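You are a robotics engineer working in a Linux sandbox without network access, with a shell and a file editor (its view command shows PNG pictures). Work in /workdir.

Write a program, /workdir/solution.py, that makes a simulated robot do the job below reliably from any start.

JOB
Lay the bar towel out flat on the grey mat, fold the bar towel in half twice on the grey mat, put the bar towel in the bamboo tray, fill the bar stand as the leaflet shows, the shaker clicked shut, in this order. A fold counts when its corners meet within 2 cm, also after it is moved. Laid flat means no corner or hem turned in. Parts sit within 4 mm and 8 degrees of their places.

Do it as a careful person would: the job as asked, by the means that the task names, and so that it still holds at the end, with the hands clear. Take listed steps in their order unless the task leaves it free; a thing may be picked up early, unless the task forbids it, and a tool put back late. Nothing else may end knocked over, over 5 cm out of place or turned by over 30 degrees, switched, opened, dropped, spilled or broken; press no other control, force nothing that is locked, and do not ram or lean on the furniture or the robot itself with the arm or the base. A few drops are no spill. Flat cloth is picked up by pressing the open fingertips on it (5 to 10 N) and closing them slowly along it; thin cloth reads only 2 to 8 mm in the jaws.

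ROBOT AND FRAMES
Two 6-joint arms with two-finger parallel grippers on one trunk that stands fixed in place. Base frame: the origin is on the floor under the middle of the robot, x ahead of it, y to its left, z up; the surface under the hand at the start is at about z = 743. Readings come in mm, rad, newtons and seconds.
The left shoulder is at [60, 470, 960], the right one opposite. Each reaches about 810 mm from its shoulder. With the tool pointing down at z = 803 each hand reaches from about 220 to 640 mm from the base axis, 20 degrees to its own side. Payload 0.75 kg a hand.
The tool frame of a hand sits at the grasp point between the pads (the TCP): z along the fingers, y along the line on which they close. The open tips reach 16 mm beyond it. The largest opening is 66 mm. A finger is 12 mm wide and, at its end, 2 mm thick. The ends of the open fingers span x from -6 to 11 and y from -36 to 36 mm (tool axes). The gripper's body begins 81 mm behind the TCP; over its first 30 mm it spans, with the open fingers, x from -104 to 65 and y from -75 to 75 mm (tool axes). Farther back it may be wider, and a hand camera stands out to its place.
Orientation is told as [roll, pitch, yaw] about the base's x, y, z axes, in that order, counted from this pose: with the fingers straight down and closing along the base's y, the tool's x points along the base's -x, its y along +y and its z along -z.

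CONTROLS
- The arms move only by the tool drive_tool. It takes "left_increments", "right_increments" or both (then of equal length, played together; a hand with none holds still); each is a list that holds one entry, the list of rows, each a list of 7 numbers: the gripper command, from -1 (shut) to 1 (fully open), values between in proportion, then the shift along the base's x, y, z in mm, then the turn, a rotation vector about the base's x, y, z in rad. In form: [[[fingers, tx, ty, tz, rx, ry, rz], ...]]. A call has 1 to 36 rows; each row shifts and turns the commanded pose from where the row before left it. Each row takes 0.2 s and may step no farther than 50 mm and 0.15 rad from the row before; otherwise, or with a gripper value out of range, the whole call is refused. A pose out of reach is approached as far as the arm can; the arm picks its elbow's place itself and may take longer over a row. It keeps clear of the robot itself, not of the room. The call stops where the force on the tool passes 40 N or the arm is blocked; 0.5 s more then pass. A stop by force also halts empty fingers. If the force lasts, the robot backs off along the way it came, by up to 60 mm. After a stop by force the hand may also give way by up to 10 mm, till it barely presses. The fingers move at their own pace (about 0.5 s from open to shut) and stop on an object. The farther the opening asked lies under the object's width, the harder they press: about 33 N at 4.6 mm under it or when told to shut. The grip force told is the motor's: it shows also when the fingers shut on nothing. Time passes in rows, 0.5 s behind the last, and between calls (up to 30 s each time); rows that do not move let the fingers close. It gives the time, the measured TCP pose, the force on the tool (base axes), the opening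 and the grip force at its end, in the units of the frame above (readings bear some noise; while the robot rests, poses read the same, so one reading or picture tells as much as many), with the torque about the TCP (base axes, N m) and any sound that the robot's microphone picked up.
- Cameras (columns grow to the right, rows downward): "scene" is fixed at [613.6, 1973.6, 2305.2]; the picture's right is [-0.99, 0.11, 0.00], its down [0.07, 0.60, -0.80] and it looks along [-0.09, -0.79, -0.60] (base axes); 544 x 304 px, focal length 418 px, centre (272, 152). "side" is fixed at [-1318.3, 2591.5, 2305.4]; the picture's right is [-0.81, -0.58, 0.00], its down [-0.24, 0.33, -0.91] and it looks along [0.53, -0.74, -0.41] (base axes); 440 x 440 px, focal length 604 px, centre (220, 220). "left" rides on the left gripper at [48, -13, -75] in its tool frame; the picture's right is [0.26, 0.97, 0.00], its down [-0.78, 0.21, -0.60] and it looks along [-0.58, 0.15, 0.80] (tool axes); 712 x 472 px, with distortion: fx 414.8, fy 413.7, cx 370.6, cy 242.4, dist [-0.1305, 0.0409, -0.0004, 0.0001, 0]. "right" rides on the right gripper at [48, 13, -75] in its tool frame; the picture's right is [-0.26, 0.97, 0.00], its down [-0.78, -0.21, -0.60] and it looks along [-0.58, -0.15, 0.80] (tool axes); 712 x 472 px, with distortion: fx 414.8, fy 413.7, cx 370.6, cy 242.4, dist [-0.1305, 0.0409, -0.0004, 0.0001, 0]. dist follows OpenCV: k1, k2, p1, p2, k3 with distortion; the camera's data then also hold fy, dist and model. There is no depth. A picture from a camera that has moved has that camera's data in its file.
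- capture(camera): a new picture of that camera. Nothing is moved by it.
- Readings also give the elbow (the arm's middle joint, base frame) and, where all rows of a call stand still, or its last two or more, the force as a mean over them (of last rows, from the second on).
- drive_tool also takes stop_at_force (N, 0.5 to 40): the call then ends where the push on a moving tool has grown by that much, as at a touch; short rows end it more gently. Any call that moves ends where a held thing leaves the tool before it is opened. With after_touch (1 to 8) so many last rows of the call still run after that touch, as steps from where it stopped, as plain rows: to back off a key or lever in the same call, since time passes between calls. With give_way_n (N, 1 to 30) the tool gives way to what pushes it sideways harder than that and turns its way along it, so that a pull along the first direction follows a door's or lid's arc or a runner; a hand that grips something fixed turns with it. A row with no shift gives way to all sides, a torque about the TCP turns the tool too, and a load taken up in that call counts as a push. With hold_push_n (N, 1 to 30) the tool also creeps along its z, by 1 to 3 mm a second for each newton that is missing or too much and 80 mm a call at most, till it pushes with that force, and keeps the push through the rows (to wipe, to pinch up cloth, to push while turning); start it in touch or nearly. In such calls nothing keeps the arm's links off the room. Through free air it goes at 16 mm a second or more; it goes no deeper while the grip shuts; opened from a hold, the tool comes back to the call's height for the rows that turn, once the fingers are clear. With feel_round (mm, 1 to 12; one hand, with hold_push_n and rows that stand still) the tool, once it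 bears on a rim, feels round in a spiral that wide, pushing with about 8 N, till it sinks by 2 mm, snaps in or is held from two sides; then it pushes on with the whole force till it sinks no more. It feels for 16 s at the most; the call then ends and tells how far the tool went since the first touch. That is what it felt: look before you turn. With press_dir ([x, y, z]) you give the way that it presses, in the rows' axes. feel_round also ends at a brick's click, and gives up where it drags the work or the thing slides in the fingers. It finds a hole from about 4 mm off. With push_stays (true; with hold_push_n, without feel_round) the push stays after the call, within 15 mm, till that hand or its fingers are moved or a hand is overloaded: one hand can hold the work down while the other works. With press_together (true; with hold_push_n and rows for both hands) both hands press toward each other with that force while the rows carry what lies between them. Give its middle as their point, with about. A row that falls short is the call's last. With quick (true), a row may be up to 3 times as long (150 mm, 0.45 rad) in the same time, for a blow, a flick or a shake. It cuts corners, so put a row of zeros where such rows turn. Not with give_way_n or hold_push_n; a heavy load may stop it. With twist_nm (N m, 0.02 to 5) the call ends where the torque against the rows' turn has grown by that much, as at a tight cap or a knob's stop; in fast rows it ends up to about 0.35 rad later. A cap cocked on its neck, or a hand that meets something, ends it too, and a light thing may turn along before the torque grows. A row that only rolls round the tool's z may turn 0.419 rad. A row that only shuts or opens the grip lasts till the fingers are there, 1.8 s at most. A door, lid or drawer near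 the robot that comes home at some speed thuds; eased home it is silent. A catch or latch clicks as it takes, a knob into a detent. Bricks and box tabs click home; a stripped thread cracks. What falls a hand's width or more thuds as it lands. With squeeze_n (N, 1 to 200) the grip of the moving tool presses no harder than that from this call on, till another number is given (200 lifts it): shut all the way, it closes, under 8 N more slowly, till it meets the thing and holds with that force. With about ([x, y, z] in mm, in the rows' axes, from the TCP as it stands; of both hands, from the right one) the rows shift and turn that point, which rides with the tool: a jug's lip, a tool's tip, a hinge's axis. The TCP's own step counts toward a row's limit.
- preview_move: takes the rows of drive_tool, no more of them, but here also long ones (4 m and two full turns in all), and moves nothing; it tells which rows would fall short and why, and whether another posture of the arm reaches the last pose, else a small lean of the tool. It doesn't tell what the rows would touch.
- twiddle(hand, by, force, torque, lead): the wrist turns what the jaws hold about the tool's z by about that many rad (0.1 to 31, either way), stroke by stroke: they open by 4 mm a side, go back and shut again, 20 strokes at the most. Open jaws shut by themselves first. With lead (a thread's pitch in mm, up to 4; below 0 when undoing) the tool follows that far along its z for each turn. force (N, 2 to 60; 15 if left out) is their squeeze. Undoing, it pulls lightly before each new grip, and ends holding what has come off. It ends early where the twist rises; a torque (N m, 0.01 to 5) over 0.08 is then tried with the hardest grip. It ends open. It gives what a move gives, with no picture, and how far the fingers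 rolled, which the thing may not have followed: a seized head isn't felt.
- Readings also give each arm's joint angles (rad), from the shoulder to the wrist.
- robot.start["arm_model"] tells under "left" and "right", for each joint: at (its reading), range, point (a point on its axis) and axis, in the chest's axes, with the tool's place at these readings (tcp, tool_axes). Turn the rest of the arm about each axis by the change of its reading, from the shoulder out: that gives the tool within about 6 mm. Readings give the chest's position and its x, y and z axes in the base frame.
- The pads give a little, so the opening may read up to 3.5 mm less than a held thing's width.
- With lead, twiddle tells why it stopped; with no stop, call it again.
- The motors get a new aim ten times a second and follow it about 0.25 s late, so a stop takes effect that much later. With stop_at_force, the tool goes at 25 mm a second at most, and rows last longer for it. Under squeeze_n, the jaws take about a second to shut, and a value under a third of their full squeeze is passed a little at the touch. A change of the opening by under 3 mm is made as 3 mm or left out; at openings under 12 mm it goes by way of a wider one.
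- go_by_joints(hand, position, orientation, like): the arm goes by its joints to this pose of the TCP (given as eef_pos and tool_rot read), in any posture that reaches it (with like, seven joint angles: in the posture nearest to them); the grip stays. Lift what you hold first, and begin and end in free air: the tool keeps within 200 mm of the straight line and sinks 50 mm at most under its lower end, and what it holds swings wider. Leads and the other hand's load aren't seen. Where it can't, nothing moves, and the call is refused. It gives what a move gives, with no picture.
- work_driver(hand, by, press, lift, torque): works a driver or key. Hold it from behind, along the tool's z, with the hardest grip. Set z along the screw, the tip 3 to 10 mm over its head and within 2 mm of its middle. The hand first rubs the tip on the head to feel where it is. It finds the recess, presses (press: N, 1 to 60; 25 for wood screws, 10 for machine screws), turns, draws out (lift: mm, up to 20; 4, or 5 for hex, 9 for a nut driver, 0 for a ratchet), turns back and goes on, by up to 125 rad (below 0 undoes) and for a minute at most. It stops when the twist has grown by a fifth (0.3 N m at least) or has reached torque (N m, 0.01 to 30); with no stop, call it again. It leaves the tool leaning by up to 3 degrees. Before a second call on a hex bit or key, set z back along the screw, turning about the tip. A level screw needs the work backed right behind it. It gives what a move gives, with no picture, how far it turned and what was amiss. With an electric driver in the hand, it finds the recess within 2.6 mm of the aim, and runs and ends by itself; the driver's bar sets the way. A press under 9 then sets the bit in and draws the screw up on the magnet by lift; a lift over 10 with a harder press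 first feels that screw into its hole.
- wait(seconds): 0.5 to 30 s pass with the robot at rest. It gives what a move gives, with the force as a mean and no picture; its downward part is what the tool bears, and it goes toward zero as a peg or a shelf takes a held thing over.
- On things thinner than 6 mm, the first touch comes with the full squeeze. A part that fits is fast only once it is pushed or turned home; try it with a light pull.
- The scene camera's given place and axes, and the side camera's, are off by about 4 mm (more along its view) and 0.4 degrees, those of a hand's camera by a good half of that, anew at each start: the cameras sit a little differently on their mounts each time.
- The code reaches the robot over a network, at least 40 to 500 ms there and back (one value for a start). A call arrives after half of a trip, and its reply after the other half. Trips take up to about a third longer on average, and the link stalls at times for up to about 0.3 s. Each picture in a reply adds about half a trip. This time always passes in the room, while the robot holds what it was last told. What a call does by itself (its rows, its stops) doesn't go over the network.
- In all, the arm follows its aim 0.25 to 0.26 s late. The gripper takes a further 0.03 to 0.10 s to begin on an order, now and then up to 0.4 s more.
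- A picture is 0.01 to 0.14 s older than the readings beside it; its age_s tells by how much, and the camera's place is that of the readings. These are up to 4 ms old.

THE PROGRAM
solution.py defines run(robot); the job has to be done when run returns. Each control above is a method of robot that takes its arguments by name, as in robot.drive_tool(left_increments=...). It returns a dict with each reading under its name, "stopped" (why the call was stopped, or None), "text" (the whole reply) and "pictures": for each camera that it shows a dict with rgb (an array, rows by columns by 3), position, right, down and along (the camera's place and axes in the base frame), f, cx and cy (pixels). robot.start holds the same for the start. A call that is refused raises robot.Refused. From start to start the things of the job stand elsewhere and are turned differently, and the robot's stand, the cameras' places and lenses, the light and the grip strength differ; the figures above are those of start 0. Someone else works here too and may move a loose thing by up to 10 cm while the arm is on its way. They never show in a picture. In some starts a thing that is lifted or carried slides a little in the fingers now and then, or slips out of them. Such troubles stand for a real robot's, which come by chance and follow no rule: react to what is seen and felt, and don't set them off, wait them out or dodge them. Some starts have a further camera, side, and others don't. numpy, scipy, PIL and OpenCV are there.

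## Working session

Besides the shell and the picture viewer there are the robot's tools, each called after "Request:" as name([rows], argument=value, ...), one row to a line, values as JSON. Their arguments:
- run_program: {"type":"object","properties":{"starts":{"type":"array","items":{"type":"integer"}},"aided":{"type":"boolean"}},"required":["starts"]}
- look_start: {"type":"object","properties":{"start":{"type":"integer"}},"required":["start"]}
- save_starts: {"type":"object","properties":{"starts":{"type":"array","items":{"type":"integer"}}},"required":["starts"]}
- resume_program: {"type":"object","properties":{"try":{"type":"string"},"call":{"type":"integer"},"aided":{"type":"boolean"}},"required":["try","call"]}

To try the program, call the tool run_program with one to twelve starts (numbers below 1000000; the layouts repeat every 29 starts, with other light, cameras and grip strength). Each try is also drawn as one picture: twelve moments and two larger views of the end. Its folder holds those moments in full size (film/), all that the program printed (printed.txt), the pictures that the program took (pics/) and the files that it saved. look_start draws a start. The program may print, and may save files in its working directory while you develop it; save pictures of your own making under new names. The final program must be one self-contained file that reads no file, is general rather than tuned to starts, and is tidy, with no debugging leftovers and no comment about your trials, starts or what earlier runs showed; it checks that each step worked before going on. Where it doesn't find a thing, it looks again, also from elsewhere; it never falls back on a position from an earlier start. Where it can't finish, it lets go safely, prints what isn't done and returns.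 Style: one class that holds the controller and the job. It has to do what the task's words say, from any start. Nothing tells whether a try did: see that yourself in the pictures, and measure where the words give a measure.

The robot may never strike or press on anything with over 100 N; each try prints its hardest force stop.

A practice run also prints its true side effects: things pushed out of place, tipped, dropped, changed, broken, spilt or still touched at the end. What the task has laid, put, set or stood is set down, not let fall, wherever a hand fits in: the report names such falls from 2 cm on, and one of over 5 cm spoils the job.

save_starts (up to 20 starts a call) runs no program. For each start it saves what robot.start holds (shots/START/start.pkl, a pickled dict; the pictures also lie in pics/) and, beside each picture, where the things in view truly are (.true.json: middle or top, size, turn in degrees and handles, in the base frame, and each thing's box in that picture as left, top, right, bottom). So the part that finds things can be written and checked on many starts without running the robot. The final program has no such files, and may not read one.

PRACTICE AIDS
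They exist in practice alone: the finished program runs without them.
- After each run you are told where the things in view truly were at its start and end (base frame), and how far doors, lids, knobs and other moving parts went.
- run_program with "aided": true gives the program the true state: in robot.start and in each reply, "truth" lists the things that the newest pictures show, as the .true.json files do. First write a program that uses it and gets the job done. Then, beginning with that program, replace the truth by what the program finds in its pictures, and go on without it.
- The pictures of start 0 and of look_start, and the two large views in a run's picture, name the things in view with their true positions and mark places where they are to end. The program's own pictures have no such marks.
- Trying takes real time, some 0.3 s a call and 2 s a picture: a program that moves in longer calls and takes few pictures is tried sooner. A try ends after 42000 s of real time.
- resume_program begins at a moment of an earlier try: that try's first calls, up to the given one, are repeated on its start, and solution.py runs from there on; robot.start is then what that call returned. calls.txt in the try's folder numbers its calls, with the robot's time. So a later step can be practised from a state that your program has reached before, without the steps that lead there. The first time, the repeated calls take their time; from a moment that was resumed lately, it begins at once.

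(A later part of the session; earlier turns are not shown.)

View /workdir/view/a.jpg

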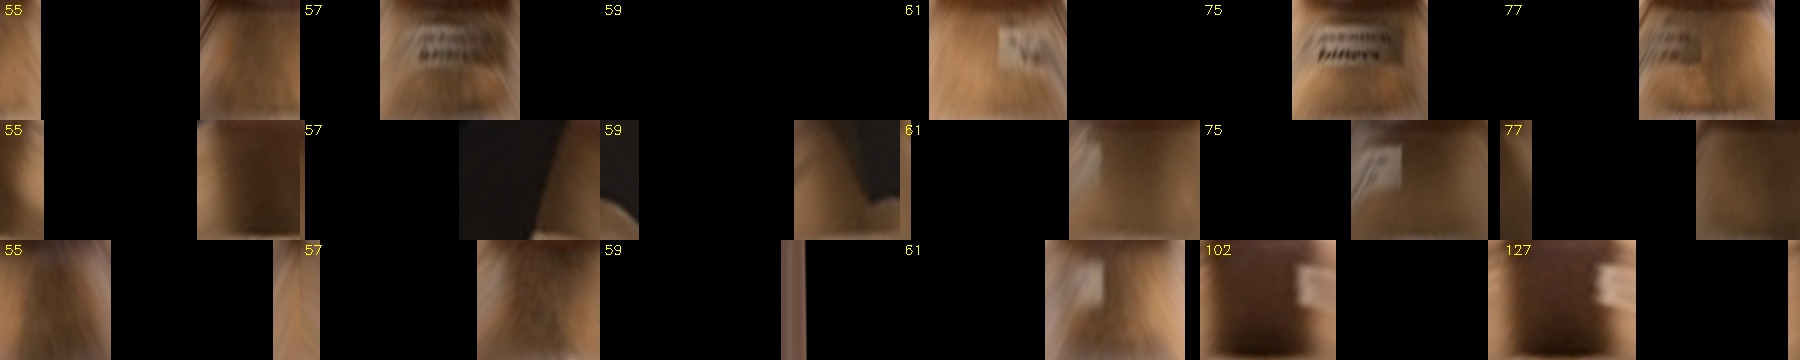

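```bash
cd /workdir && wc -l src/* dev/*.py tools/* && cat src/00_head.py src/05_funcs.py
```

```text
    63 src/00_head.py
   193 src/05_funcs.py
   223 src/10_arm.py
   179 src/20_calib.py
   119 src/30_cloth_vision.py
   302 src/40_towel.py
   126 src/50_bar_vision.py
     4 src/90_main.py
    47 dev/b0.py
    23 dev/dry.py
   112 dev/ex.py
  1208 dev/job.py
    47 dev/rig.py
    48 dev/v0.py
    12 tools/bar.py
     7 tools/build.py
    13 tools/ch.py
     8 tools/ed.py
     1 tools/log.sh
    18 tools/mont.py
     9 tools/moved.py
    16 tools/ortho.py
     5 tools/pics.py
    10 tools/pp.py
    11 tools/sum.py
    31 tools/tw.py
  2835 total
"""Fold the bar towel into its tray, then fill the bar stand as the leaflet shows.

Lengths are in mm and angles in rad. A pose is a pair (position, rotation matrix) in the base frame.
"""
import cv2
import numpy as np
from scipy import ndimage
from scipy.optimize import least_squares
from scipy.spatial.transform import Rotation

HANDS = ("left", "right")
SIDE = {"left": 1, "right": -1}
OTHER = {"left": "right", "right": "left"}
UP = np.array([0.0, 0.0, 1.0])
FINGERS_DOWN = np.diag([-1.0, 1.0, -1.0])

JOINTS = [0, 1, 3, 4, 5, 6]
JOINT_PLAY = np.array([2.5, 14.5, 5.5, 2.0, 4.5, 2.5]) * 1e-3
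JOINT_SAG = np.array([0.0, 4.0, 4.0, 0.0, 0.0, 0.0]) * 1e-3
# Expected size of an arm's errors: joint zeros, bending per N m of its own weight, shift of its foot.
ARM_ERROR = np.r_[np.radians([1, 1, 1, 3, 3, 3]), np.radians([0.01, 0.1, 0.2, 0.3, 0.6, 0.3]), 6, 3, 2]

FULL_OPENING = 66.0
TIP = np.array([3.5, 0.0, 15.7])
# Straight edges of a finger in the tool frame; y counts outward from the pad.
FINGER_EDGES = np.array([[[7.0, 0.0, 15.65], [0.0, 0.0, 15.69]],
                         [[-2.91, 0.32, 12.0], [-12.57, 2.97, -15.0]],
                         [[8.78, 3.97, 12.0], [13.31, 13.18, -10.0]]])

TABLE_Z = 740.0
MAT_Z = 743.0
MAT_HALF = np.array([170.0, 220.0])
CLOTH_Z = MAT_Z + 1
TRAY_Z = 746.0
TRAY_RIM_Z = 762.0
TRAY_HALF = np.array([101.5, 126.5])
CHART_ORIGIN = np.array([160.0, -720.0, 0.0])
CHART_SIZE = (720, 1400)

TOWEL_HALF = np.array([136.0, 188.0])
PINCH_DEPTH = 32.0
FLAT_CORNER = 0.4
HEM_INSET = 13.0
STUB = 10.0
CLOTH_GAP = 0.25
PLEAT = 52.0
BITE = 38.0
EDGE_ROLL = 0.35

# Outlines of the round bar parts: pairs of height and radius, from the foot up.
PROFILES = {name: np.array(profile, float) for name, profile in {
    "tin": [(0, 23), (3, 24.8), (96, 28.4), (100, 27.5)],
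    "dome": [(0, 26.5), (7.9, 26.5), (8, 28.8), (18, 28.8), (26, 26), (32, 20), (36, 12.6), (48.5, 12)],
    "cap": [(0, 16.8), (20, 16.8), (23, 14.8)],
    "jigger": [(0, 17.5), (35, 9), (39, 9), (72, 17.1), (74, 16.4)],
    "bottle": [(0, 14), (3, 15.4), (55, 15.5), (67, 7.5), (72.9, 7.5), (73, 9.3), (90, 9.3)],
    "muddler": [(0, 12.5), (30, 13), (75, 8.7), (112, 11.5), (123, 8.5)]}.items()}
# The stand's holes: distance along it from its middle, and radius.
HOLES = {"tin": (-74.7, 27.1), "jigger": (-8.2, 19.6), "bottle": (43.9, 17.2), "muddler": (89.3, 14.6)}
STAND_HALF = np.array([110.0, 40.0])
STAND_Z = 770.0
HOLE_DEPTH = 22.0
GOOD_FIT = 0.5


class Trouble(Exception):
    """A step of the job cannot be carried out."""


def norm(v):
    return np.linalg.norm(v, axis=-1)


def unit(v):
    v = np.asarray(v, float)
    return v / np.maximum(np.linalg.norm(v, axis=-1, keepdims=True), 1e-12)


def turn(vector):
    return Rotation.from_rotvec(vector).as_matrix()


def turn_vector(matrix):
    return Rotation.from_matrix(matrix).as_rotvec()


def wrap(angle):
    return (angle + np.pi) % (2 * np.pi) - np.pi


def bearing(v):
    return np.arctan2(v[1], v[0])


def compass(angle):
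    return np.stack([np.cos(angle), np.sin(angle), np.zeros_like(angle)], axis=-1)


def at_height(point, z):
    return np.array([point[0], point[1], z], float)


def attitude(heading, lean=0.0, spin=0.0):
    """Tool rotation with the fingers swung by lean from straight down toward heading, then spun about them."""
    return turn(heading * UP) @ turn([0.0, -lean, 0.0]) @ FINGERS_DOWN @ turn(-spin * UP)


def sample(image, pixels):
    """Interpolated values of a one-channel image at (column, row) places of any shape."""
    return ndimage.map_coordinates(image, [pixels[..., 1], pixels[..., 0]], order=1, mode="nearest")


def soften(residuals, scale):
    """Residuals under a Cauchy loss, so that outliers weigh little in a least-squares fit."""
    return np.sign(residuals) * scale * np.sqrt(np.log1p((residuals / scale) ** 2))


def lens_rays(view, pixels):
    """Rays through pixels, in the camera's axes."""
    pixels = np.asarray(pixels, float).reshape(-1, 1, 2)
    if not len(pixels):
        return np.zeros((0, 3))
    matrix = np.array([[view["f"], 0, view["cx"]], [0, view["fy"], view["cy"]], [0, 0, 1]])
    flat = cv2.undistortPointsIter(pixels, matrix, np.asarray(view["dist"]), None, None, (3, 20, 1e-6))
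    return np.c_[flat.reshape(-1, 2), np.ones(len(pixels))]


def rays(view, pixels):
    return unit(lens_rays(view, pixels) @ view["axes"].T)


def on_level(view, pixels, z):
    """Where the rays through pixels meet the level plane at height z."""
    ray = rays(view, pixels)
    return view["eye"] + ray * ((z - view["eye"][2]) / np.minimum(ray[:, 2], -1e-3))[:, None]


def project(view, points):
    """Pixels of points; those behind the camera or far beside its view land well outside the picture."""
    local = (np.asarray(points, float) - view["eye"]) @ view["axes"]
    flat = np.clip(local[..., :2] / np.maximum(local[..., 2:], 1e-3), -3, 3)
    x, y = flat[..., 0], flat[..., 1]
    k1, k2, p1, p2, k3 = view["dist"]
    r2 = x * x + y * y
    radial = 1 + r2 * (k1 + r2 * (k2 + r2 * k3))
    u = x * radial + 2 * p1 * x * y + p2 * (r2 + 2 * x * x)
    v = y * radial + p1 * (r2 + 2 * y * y) + 2 * p2 * x * y
    return np.stack([view["f"] * u + view["cx"], view["fy"] * v + view["cy"]], axis=-1)


def in_picture(view, pixels, margin=4):
    size = np.array(view["rgb"].shape[1::-1])
    return ((pixels >= margin) & (pixels < size - margin)).all(axis=-1)


def meet(origins, directions):
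    """The point nearest to several rays, and its largest distance from them."""
    across = np.eye(3) - np.einsum("ni,nj->nij", directions, directions)
    point = np.linalg.lstsq(across.sum(0), np.einsum("nij,nj->i", across, origins), rcond=None)[0]
    return point, norm(np.einsum("nij,nj->ni", across, point - np.asarray(origins))).max()


def disc(radius):
    return cv2.getStructuringElement(cv2.MORPH_ELLIPSE, (2 * radius + 1, 2 * radius + 1))


def grow(mask, radius):
    """Dilate a mask, or erode it for a negative radius."""
    change = cv2.dilate if radius > 0 else cv2.erode
    return change(mask.astype(np.uint8), disc(abs(radius))) > 0


def magenta(rgb):
    """How far a colour lies from green: high for the towel, near zero for greys, low for wood, lowest for gold."""
    image = np.log(cv2.GaussianBlur(rgb.astype(np.float32), (0, 0), 0.8) + 15)
    return image[..., 0] + image[..., 2] - 2 * image[..., 1]


def chart(view, image, z):
    """A picture redrawn on the level plane at height z, indexed by x and y in mm from CHART_ORIGIN."""
    x, y = np.mgrid[:CHART_SIZE[0] // 4, :CHART_SIZE[1] // 4] * 4 + 1.5
    pixels = project(view, np.dstack([x, y, np.full(x.shape, z)]) + CHART_ORIGIN).astype(np.float32)
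    return cv2.remap(image.astype(np.float32), cv2.resize(pixels, CHART_SIZE[::-1]), None, cv2.INTER_LINEAR)


def on_chart(image, points):
    return sample(image.astype(np.float32, copy=False), (np.asarray(points) - CHART_ORIGIN)[..., 1::-1])


def chart_points(cells, z):
    return np.c_[cells, np.full(len(cells), z)] + CHART_ORIGIN


def largest_patch(mask):
    labels, count = ndimage.label(mask)
    return labels == 1 + np.bincount(labels.ravel())[1:].argmax() if count else mask


def fit_line(points):
    """Middle and direction (from the first point toward the last) of a line through points, and their scatter."""
    middle = points.mean(0)
    _, spread, axes = np.linalg.svd(points - middle, full_matrices=False)
    return middle, axes[0] * np.sign(axes[0] @ (points[-1] - points[0]) + 1e-9), spread[1] / np.sqrt(len(points))


def outline(mask, z):
    """Points 1 mm apart, anticlockwise around a patch of the chart."""
    contour = max(cv2.findContours(mask.astype(np.uint8), cv2.RETR_EXTERNAL, cv2.CHAIN_APPROX_NONE)[0], key=len)
    cells = ndimage.gaussian_filter1d(contour[:, 0, ::-1].astype(float), 1.5, axis=0, mode="wrap")
    length = np.r_[0, np.cumsum(norm(np.diff(cells, axis=0)))]
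    return chart_points(np.column_stack([np.interp(np.arange(length[-1]), length, column) for column in cells.T]), z)


def rectangle(points):
    """Middle, axes (nearest to the base's) and size of a patch that is about rectangular."""
    angle = np.radians(cv2.minAreaRect(points[:, :2].astype(np.float32))[2])
    axes = turn(wrap(4 * angle) / 4 * UP)
    low, high = np.percentile(points @ axes, [2, 98], axis=0)
    return axes @ (low + high) / 2, axes, (high - low)[:2] / 0.96


def depth_in(profile, points):
    """How far points lie inside a round part, given in the part's own axes; negative outside."""
    heights, radii = profile.T
    inward = np.interp(points[..., 2], heights, radii) - norm(points[..., :2])
    level = np.minimum(points[..., 2] - heights[0], heights[-1] - points[..., 2])
    return np.where(np.maximum(inward, level) < 0, -np.hypot(inward, level), np.minimum(inward, level))


def hidden_by(profile, eye, points, behind=False):
    """Whether a round part lies on the lines of sight before points, or also behind them; all in the part's axes."""
    way = unit(points - eye)
    size = profile[-1, 0] / 2 + 20
    lengths = (way @ (profile[-1, 0] / 2 * UP - eye))[:, None] + np.linspace(-size, size, 50)
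    inside = depth_in(profile, eye + lengths[..., None] * way[:, None]) > 0.3
    return (inside & (behind | (lengths < norm(points - eye)[:, None]))).any(1)


def ring(height, radius):
    """Points about 4 mm apart on a level circle, and its tangents there."""
    angles = np.linspace(0, 2 * np.pi, int(1.6 * radius), endpoint=False)
    return radius * compass(angles) + height * UP, compass(angles + np.pi / 2)


def silhouette(profile, eye):
    """Points and tangents of a round part's outline and top rim as seen from an eye, in the part's axes."""
    pieces = [ring(*vertex) for vertex in profile[::-1]]
    for (z0, r0), (z1, r1) in zip(profile, profile[1:]):
        cosine = (r0 + (r1 - r0) / (z1 - z0) * (eye[2] - z0)) / norm(eye[:2])
        for way in (1, -1) if abs(cosine) < 1 else ():
            out = compass(bearing(eye) + way * np.arccos(cosine))
            line = np.linspace(r0 * out + z0 * UP, r1 * out + z1 * UP, int((z1 - z0) / 5) + 2)
            pieces.append((line, np.tile(unit(line[1] - line[0]), (len(line), 1))))
    points, tangents = map(np.concatenate, zip(*pieces))
    keep = ~hidden_by(profile, eye, points, True) | (points[:, 2] == min(profile[-1, 0], eye[2]))
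    return points[keep], tangents[keep]
```

```bash
cd /workdir && cat src/10_arm.py src/20_calib.py
```

```text
class Bartender:
    """Controls the two arms and does the job."""

    def __init__(self, robot):
        self.robot = robot
        self.now = robot.start
        self.arm = {hand: self.read_arm(robot.start, hand) for hand in HANDS}
        self.error = {hand: np.zeros(len(ARM_ERROR)) for hand in HANDS}
        self.slack = {hand: np.zeros(6) for hand in HANDS}
        self.opening = {hand: FULL_OPENING for hand in HANDS}
        self.mount = {hand: self.read_mount(robot.start, hand) for hand in HANDS}
        self.finger_shadow = {}
        self.mat = None
        self.mat_yaw = 0.0
        self.dice = np.random.default_rng(0)
        self.inset = {}
        self.parts = {}
        self.stand = None
        #INIT

    # ------------------------------------------------------------------ kinematics

    @staticmethod
    def read_arm(start, hand):
        model = start["arm_model"][hand]
        chest = np.array(start["chest position"])
        return {"at": np.array(model["at"])[JOINTS], "range": np.array(model["range"])[JOINTS],
                "points": np.array(model["point"])[JOINTS] + chest, "axes": unit(np.array(model["axis"])[JOINTS]),
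                "tcp": np.array(model["tcp"]) + chest,
                "tool": Rotation.from_matrix(np.array(model["tool_axes"]).T).as_matrix()}

    @staticmethod
    def read_pose(reply, hand):
        rotation = Rotation.from_euler("xyz", reply[hand + "_tool_rot"]).as_matrix() @ FINGERS_DOWN
        return np.array(reply[hand + "_eef_pos"], float), rotation

    def read_mount(self, start, hand):
        picture = start["pictures"][hand]
        position, rotation = self.read_pose(start, hand)
        axes = Rotation.from_matrix(np.c_[picture["right"], picture["down"], picture["along"]]).as_matrix()
        return rotation.T @ (picture["position"] - position), rotation.T @ axes

    def chain(self, hand, joints):
        """The arm as its motors tell it: TCP, tool rotation, and a point and the axis of each joint."""
        arm = self.arm[hand]
        steps = turn(arm["axes"] * (joints - arm["at"])[:, None])
        rotation, shift = np.eye(3), np.zeros(3)
        points, axes = np.empty((6, 3)), np.empty((6, 3))
        for i, step in enumerate(steps):
            points[i] = rotation @ arm["points"][i] + shift
            axes[i] = rotation @ arm["axes"][i]
            rotation = rotation @ step
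            shift = points[i] - rotation @ arm["points"][i]
        return rotation @ arm["tcp"] + shift, rotation @ arm["tool"], points, axes

    def weight_torque(self, hand, joints):
        _, rotation, points, axes = self.chain(hand, joints)
        centres = np.array([points[1:3].mean(0), points[[2, 4]].mean(0), points[4] + rotation @ [10, 0, 80]])
        borne = np.array([0.8, 0.7, 0.8]) * (np.arange(6)[:, None] <= [1, 2, 5])
        lever = borne @ centres - borne.sum(1)[:, None] * points
        return 9.81e-3 * (lever[:, 0] * axes[:, 1] - lever[:, 1] * axes[:, 0])

    def invert(self, hand, pose, joints):
        """Refine joint angles at which the chain nearly takes a pose."""
        for _ in range(2):
            position, rotation, points, axes = self.chain(hand, joints)
            miss = np.r_[(pose[0] - position) / 300, turn_vector(pose[1] @ rotation.T)]
            jacobian = np.c_[np.cross(axes, position - points) / 300, axes]
            joints = joints + np.linalg.solve(jacobian @ jacobian.T + 2e-3 * np.eye(6), jacobian @ miss)
        return joints

    def joints(self, hand):
        return self.invert(hand, self.read_pose(self.now, hand), np.array(self.now[hand + "_joint angles"])[JOINTS])

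    def true_pose(self, hand, joints, error=None, torque=None):
        error = self.error[hand] if error is None else error
        torque = self.weight_torque(hand, joints) if torque is None else torque
        position, rotation, _, _ = self.chain(hand, joints + error[:6] + error[6:12] * torque)
        return position + error[12:], rotation

    def pose(self, hand):
        return self.true_pose(hand, self.joints(hand))

    def tip(self, hand):
        position, rotation = self.pose(hand)
        return position + rotation @ TIP

    def shoulder(self, hand):
        return self.arm[hand]["points"][1]

    def outward(self, hand, point):
        """Heading from a hand's shoulder to a point."""
        return bearing(np.asarray(point)[:2] - self.shoulder(hand)[:2])

    def posture(self, hand, pose, near=None):
        """Closed-form joint angles with the elbow up, and the forearm rolled least or nearest to given angles."""
        arm = self.arm[hand]
        shoulder, elbow, wrist = arm["points"][[1, 2, 4]]
        upper, lower = norm(elbow - shoulder), norm(wrist - elbow)

        def arm_angles(span):
            length = norm(span)
            lift = np.arccos((upper ** 2 + length ** 2 - lower ** 2) / (2 * upper * length))
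            bend = np.arccos((length ** 2 - upper ** 2 - lower ** 2) / (2 * upper * lower))
            return np.array([arm["axes"][0, 2] * bearing(span), np.arccos(span[2] / length) - lift, bend])

        span = pose[0] - norm(arm["tcp"] - wrist) * pose[1][:, 2] - shoulder
        if not 130 < norm(span) < upper + lower - 7:
            return None
        joints = np.r_[arm["at"][:3] + arm_angles(span) - arm_angles(wrist - shoulder), 0, 0, 0]
        _, rotation, _, axes = self.chain(hand, joints)
        frame = np.c_[axes[3], axes[4], np.cross(axes[3], axes[4])]
        m = frame.T @ pose[1] @ rotation.T @ frame
        roll, pitch, spin = np.arctan2(m[1, 0], -m[2, 0]), np.arccos(min(m[0, 0], 1)), np.arctan2(m[0, 1], m[0, 2])
        if abs(wrap(roll - (0 if near is None else near[3]))) > np.pi / 2:
            roll, pitch, spin = wrap(roll + np.pi), -pitch, wrap(spin + np.pi)
        joints[3:] = roll, pitch, spin * np.sign(axes[3] @ axes[5])
        return joints

    def reach(self, hand, pose, near=None):
        """Joint readings at which the hand truly takes a pose, or None if it cannot with ease."""
        error = self.error[hand]
        joints = self.posture(hand, (pose[0] - error[12:], pose[1]), near)
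        low, high = (self.arm[hand]["range"] + [0.1, -0.1]).T
        if joints is None or (joints < low).any() or (joints > high).any():
            return None
        exact = self.invert(hand, (pose[0] - error[12:], pose[1]), joints)
        return exact - error[:6] - error[6:12] * self.weight_torque(hand, exact)

    # ------------------------------------------------------------------ motion

    def gap(self, hand):
        return self.now[hand + "_finger_gap"]

    def force(self, hand):
        return np.array(self.now.get(hand + "_mean force", self.now[hand + "_contact_force"]))

    def drive(self, steps, openings=None, **options):
        """Send rows of (shift, turn) for one or both hands. Tells why they were stopped, if they were."""
        rows = {}
        for hand, step in steps.items():
            wanted = np.broadcast_to((openings or {}).get(hand, self.opening[hand]), len(step))
            rows[hand] = np.c_[np.clip(wanted / FULL_OPENING * 2 - 1, -1, 1), step]
            self.opening[hand] = float(wanted[-1])
        for first in range(0, max(map(len, rows.values())), 36):
            batch = {hand + "_increments": [row[first:first + 36].tolist()] for hand, row in rows.items()}
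            self.now = self.robot.drive_tool(**batch, **options)
            if self.now["stopped"]:
                break
        return self.now["stopped"]

    def aim_of(self, hand, joints):
        """The commanded pose that holds the joints there, against their friction and the arm's weight."""
        return self.chain(hand, joints + self.slack[hand] - JOINT_SAG * self.weight_torque(hand, joints))[:2]

    def follow(self, tracks, **options):
        """Lead the joints through equally long lists of angles, taking up their play on the way."""
        steps = {}
        for hand, track in tracks.items():
            last = self.joints(hand)
            aims = [self.aim_of(hand, last)]
            for joints in track:
                taken_up = np.clip((joints - last) / 0.0015, -1, 1) * 2 * JOINT_PLAY
                self.slack[hand] = np.clip(self.slack[hand] + taken_up, -JOINT_PLAY, JOINT_PLAY)
                aims.append(self.aim_of(hand, joints))
                last = joints
            steps[hand] = np.array([np.r_[b[0] - a[0], turn_vector(b[1] @ a[1].T)] for a, b in zip(aims, aims[1:])])
        room = 3 if options.get("quick") else 1
        sizes = [np.maximum(norm(step[:, :3]) / 49, norm(step[:, 3:]) / 0.147) for step in steps.values()]
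        pieces = (np.max(sizes, axis=0) / room).astype(int) + 1
        return self.drive({hand: np.repeat(step / pieces[:, None], pieces, axis=0) for hand, step in steps.items()},
                          **options)

    def glide(self, paths, step=35.0, **options):
        """Move hands in straight lines through equally long lists of poses, by about step each row."""
        last = {hand: self.pose(hand) for hand in paths}
        tracks = {hand: [self.joints(hand)] for hand in paths}
        for poses in zip(*paths.values()):
            legs = {hand: (pose[0] - last[hand][0], turn_vector(pose[1] @ last[hand][1].T))
                    for hand, pose in zip(paths, poses)}
            count = int(max(max(norm(shift) / step, norm(spin) / max(0.13, step / 330)) for shift, spin in legs.values())) + 1
            for hand, (shift, spin) in legs.items():
                for part in np.arange(1, count + 1) / count:
                    pose = last[hand][0] + part * shift, turn(part * spin) @ last[hand][1]
                    joints = self.reach(hand, pose, tracks[hand][-1])
                    if joints is None:
                        raise Trouble(f"the {hand} hand cannot reach {np.round(pose[0])}")
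                    tracks[hand].append(joints)
            last = dict(zip(paths, poses))
        return self.follow({hand: track[1:] for hand, track in tracks.items()}, **options)

    def swing(self, goals, **options):
        """Move hands through free air by evenly turning their joints."""
        ends, count = {}, 1
        for hand, pose in goals.items():
            ends[hand] = self.reach(hand, pose)
            if ends[hand] is None:
                raise Trouble(f"the {hand} hand cannot reach {np.round(pose[0])}")
            count = max(count, int(np.abs(ends[hand] - self.joints(hand)).max() / 0.14) + 1,
                        int(norm(pose[0] - self.pose(hand)[0]) / 40) + 1)
        return self.follow({hand: np.linspace(self.joints(hand), end, count + 1)[1:] for hand, end in ends.items()},
                           **options)

    def settle(self, goals, within=1.5, tries=3):
        """Correct what the soft joints left undone."""
        for _ in range(tries):
            off = {hand: [pose] for hand, pose in goals.items() if norm(self.pose(hand)[0] - pose[0]) > within}
            if not off:
                return
            self.glide(off)

    def shift(self, hands, offset, **options):
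        poses = {hand: self.pose(hand) for hand in hands}
        return self.glide({hand: [(pose[0] + offset, pose[1])] for hand, pose in poses.items()}, **options)

    def set_fingers(self, hands, opening, rows=1, **options):
        ramps = {hand: np.linspace(self.gap(hand), opening, rows + 1)[1:] for hand in hands}
        return self.drive({hand: np.zeros((rows, 6)) for hand in hands}, ramps, **options)

    def pause(self, seconds):
        self.now = self.robot.wait(seconds=seconds)

    # ------------------------------------------------------------------ cameras and calibration

    def look(self, hand):
        """A picture from a hand's camera, with the camera's corrected place."""
        view = dict(self.robot.capture(camera=hand)["pictures"][hand])
        view.update(hand=hand, joints=self.joints(hand), gap=self.gap(hand))
        view["torque"] = self.weight_torque(hand, view["joints"])
        return self.place_view(view)

    def place_view(self, view, error=None):
        position, rotation = view["tool"] = self.true_pose(view["hand"], view["joints"], error, view["torque"])
        eye, axes = self.mount[view["hand"]]
        view.update(eye=position + rotation @ eye, axes=rotation @ axes)
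        return view

    def viewing_pose(self, hand, target, rotation, distance, row=-0.15):
        """The pose in which a camera has the target before it; row shifts the target down the picture."""
        eye, axes = self.mount[hand]
        return target - rotation @ (eye + axes @ unit([0.0, row, 1.0]) * distance), rotation

    @staticmethod
    def crests(strength, normals, where):
        """Sub-pixel places and normals of the pixels at which strength peaks across its normal."""
        rows, columns = np.nonzero(where)
        pixels, normal, middle = np.c_[columns, rows].astype(float), normals[where], strength[where]
        before, after = sample(strength, pixels - normal), sample(strength, pixels + normal)
        peak = (middle > before) & (middle >= after)
        pixels += normal * (0.5 * (before - after) / (before + after - 2 * middle - 1e-6))[:, None]
        return pixels[peak], normal[peak]

    def mat_marks(self, view):
        """Pixels and normals of the mat's border (normal toward the wood) and of its white cross."""
        image = cv2.GaussianBlur(view["rgb"].astype(np.float32), (0, 0), 1.2)
        light = image.mean(2)
        orange = image[..., 0] - image[..., 2]
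        warmth = orange / (3 * light + 15)
        grey = ((warmth < 0.075) & (light > 90) & (image[..., 1] > 0.93 * light)).astype(np.float32)

        slope = np.dstack([cv2.Sobel(orange, -1, 1, 0), cv2.Sobel(orange, -1, 0, 1)]) / 8
        border, out = self.crests(norm(slope), unit(slope), norm(slope) > 5)
        keep = ((sample(grey, border - 4 * out) > 0.9) & (sample(grey, border - 9 * out) > 0.9)
                & (sample(warmth, border + 4 * out) > 0.1) & (sample(light, border + 4 * out) > 65))
        border, out = border[keep], out[keep]

        xx, yy, xy = (cv2.Sobel(light, -1, *order) / 4 for order in ((2, 0), (0, 2), (1, 1)))
        ridge = np.hypot((xx - yy) / 2, xy) - (xx + yy) / 2
        cross, over = self.crests(ridge, compass(0.5 * np.arctan2(-2 * xy, yy - xx))[..., :2], (ridge > 1) & (grey > 0))
        keep = np.ones(len(cross), bool)
        for step in (7, 11):
            beside = np.array([cross - step * over, cross + step * over])
            shade = sample(light, beside)
            keep &= (sample(light, cross) > shade.max(0) + 5) & (np.ptp(shade, axis=0) < 10)
            keep &= sample(grey, beside).min(0) > 0.9
        pixels, normals = np.r_[border, cross[keep]], np.r_[out, over[keep]]
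        inside = np.flatnonzero(in_picture(view, pixels, 7))[::5]
        return pixels[inside], normals[inside], inside < len(border)

    def mat_lines(self, view):
        """For each mark: its ray, the mat axis across its line, the line's offset, and its place on the table."""
        if "marks" not in view:
            view["marks"] = self.mat_marks(view)
        pixels, normals, is_border = view["marks"]
        places = on_level(view, pixels, MAT_Z)
        along = unit(on_level(view, pixels + normals[:, ::-1] * [-1, 1], MAT_Z) - places)
        across = np.cross(UP, along) @ turn(self.mat_yaw * UP)
        axis = np.abs(across).argmax(1)
        facing = across[np.arange(len(axis)), axis]
        keep = (np.abs(facing) > 0.95) & (rays(view, pixels)[:, 2] < -0.2)
        offset = is_border * np.sign(facing) * MAT_HALF[axis]
        return lens_rays(view, pixels)[keep], axis[keep], offset[keep], places[keep]

    def find_mat(self, views):
        """A rough middle of the mat: the place that most marks agree on."""
        _, axis, offset, places = map(np.concatenate, zip(*map(self.mat_lines, views)))
        middle = []
        for i, span in enumerate(((300, 560), (-200, 200))):
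            votes = (places[:, i] - offset)[axis == i]
            choices = np.arange(*span, 5.0)
            support = np.exp(-((votes - choices[:, None]) / 25) ** 2).sum(1)
            if support.max() < 30:
                return None
            middle.append(choices[support.argmax()])
        return at_height(middle, MAT_Z)

    def fit_mount(self, hand, views):
        """Find how a camera sits on its hand from the outline of the open fingers."""
        bright = np.percentile([view["rgb"].max(2) for view in views], 70, axis=0).astype(np.float32)
        self.finger_shadow[hand] = grow(bright < 0.6 * np.percentile(bright, 80), 3)
        bright = cv2.GaussianBlur(bright, (0, 0), 1)
        half = views[0]["gap"] / 2
        edges = np.concatenate([(FINGER_EDGES + [0, half, 0]) * [1, side, 1] for side in (-1, 1)])
        cores = np.repeat([[3, -half, 8], [3, half, 8]], len(FINGER_EDGES), axis=0)
        points = np.linspace(edges[:, 0], edges[:, 1], 12, axis=1)
        eye, axes = self.mount[hand]

        def camera(change):
            return dict(views[0], eye=eye + 3.0 * change[:3], axes=turn(0.004 * change[3:]) @ axes)

        change = np.zeros(6)
        for width, scale in ((40, 10.0), (20, 3.0), (5, 1.0)):
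            pixels = project(camera(change), points)
            out = unit(pixels[:, -1] - pixels[:, 0])[:, ::-1] * [-1, 1]
            out *= np.sign(((pixels[:, 0] - project(camera(change), cores)) * out).sum(1))[:, None]
            steps = np.arange(-width, width, 0.25)
            profile = sample(bright, pixels[:, :, None] + steps[:, None] * out[:, None, None])
            found = pixels + steps[(profile[..., 6:] - profile[..., :-6]).argmax(2) + 3][..., None] * out[:, None]
            change = least_squares(lambda c: np.r_[soften(
                ((project(camera(c), points) - found) * out[:, None]).sum(2).ravel(), scale), c], change).x
        self.mount[hand] = camera(change)["eye"], camera(change)["axes"]

    def fit_arms(self, views):
        """Find the arms' errors and the mat's place from pictures of the mat. Tells the share of marks that fit."""
        size = len(ARM_ERROR)

        def adopt(values):
            self.error = {hand: values[i * size:(i + 1) * size] * ARM_ERROR for i, hand in enumerate(HANDS)}
            self.mat, self.mat_yaw = at_height(values[-3:-1] * 100, MAT_Z), values[-1] * 0.05
            for view in views:
                self.place_view(view)

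        def misses(values):
            adopt(values)
            frame, result = turn(self.mat_yaw * UP), []
            for view, (ray, axis, offset) in zip(views, marks):
                eye, ray = (view["eye"] - self.mat) @ frame, ray @ view["axes"].T @ frame
                aside = offset - eye[axis]
                result.append(view["f"] * (ray[np.arange(len(axis)), axis] * eye[2] + ray[:, 2] * aside)
                              / np.hypot(aside, eye[2]))
            return np.concatenate(result)

        values = np.r_[self.error["left"] / ARM_ERROR, self.error["right"] / ARM_ERROR, self.mat[:2] / 100,
                       self.mat_yaw / 0.05]
        for gate, scale in ((70, 15.0), (20, 3.0), (6, 1.5)):
            marks = []
            for view in views:
                ray, axis, offset, places = self.mat_lines(view)
                local = ((places - self.mat) @ turn(self.mat_yaw * UP))[:, :2]
                near = (np.abs(local[np.arange(len(axis)), axis] - offset) < gate) & (np.abs(local) < MAT_HALF + gate).all(1)
                marks.append((ray[near], axis[near], offset[near]))
            values = least_squares(lambda v: np.r_[0.15 * soften(misses(v), scale), v[:-3], v[-1]], values,
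                                   max_nfev=12).x
        fits = np.abs(misses(values)) < 2
        return fits.sum() / max(len(fits), 50 * len(views))

    def resting_pose(self, hand):
        return np.array([330.0, SIDE[hand] * 330.0, 1010.0]), attitude(-SIDE[hand] * 0.7, 0.1)

    def calibrate(self):
        """Look at the mat from many sides to learn where the hands truly are."""
        for y, lean in ((170, -0.1), (260, 0.2), (130, -0.3)):
            self.swing({hand: (np.array([340.0, SIDE[hand] * y, 1010.0]), attitude(-SIDE[hand] * 0.9, lean))
                        for hand in HANDS})
            self.mat = self.find_mat([self.look(hand) for hand in HANDS])
            if self.mat is not None:
                break
        else:
            raise Trouble("the grey mat is not to be seen")
        # Hand places from the mat's middle (ahead, outward, up), the view's heading beside it, and the lean.
        stations = ((-140, 250, 200, 0.0, 0.0), (-130, 430, 220, 0.0, 0.1), (0, 400, 200, 0.1, 0.0),
                    (110, 400, 220, 0.0, 0.0), (100, 270, 200, -0.2, 0.0), (0, 270, 290, 0.2, -0.2),
                    (20, 130, 200, -0.6, 0.0), (-40, 150, 190, 0.0, 0.5), (-120, 100, 260, 0.4, -0.1),
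                    (-150, 20, 170, 0.3, 0.1), (-60, 50, 90, 0.0, 0.3), (-110, 150, 260, -0.2, 0.4))
        views = []
        for rise in (0, 30):
            for hand in HANDS:
                self.swing({OTHER[hand]: self.resting_pose(OTHER[hand])})
                for x, y, z, aside, lean in stations:
                    position = self.mat + [x, SIDE[hand] * y, z + rise]
                    heading = bearing(self.mat - position) + SIDE[hand] * aside
                    poses = [(position, attitude(heading, lean + more)) for more in (0, 0.2, 0.4)]
                    poses = [pose for pose in poses if self.reach(hand, pose) is not None]
                    if poses:
                        self.swing({hand: poses[0]})
                        views.append(self.look(hand))
                self.fit_mount(hand, [view for view in views if view["hand"] == hand])
            if self.fit_arms(views) > 0.7:
                return
        raise Trouble("the arms could not be calibrated on the mat")
```

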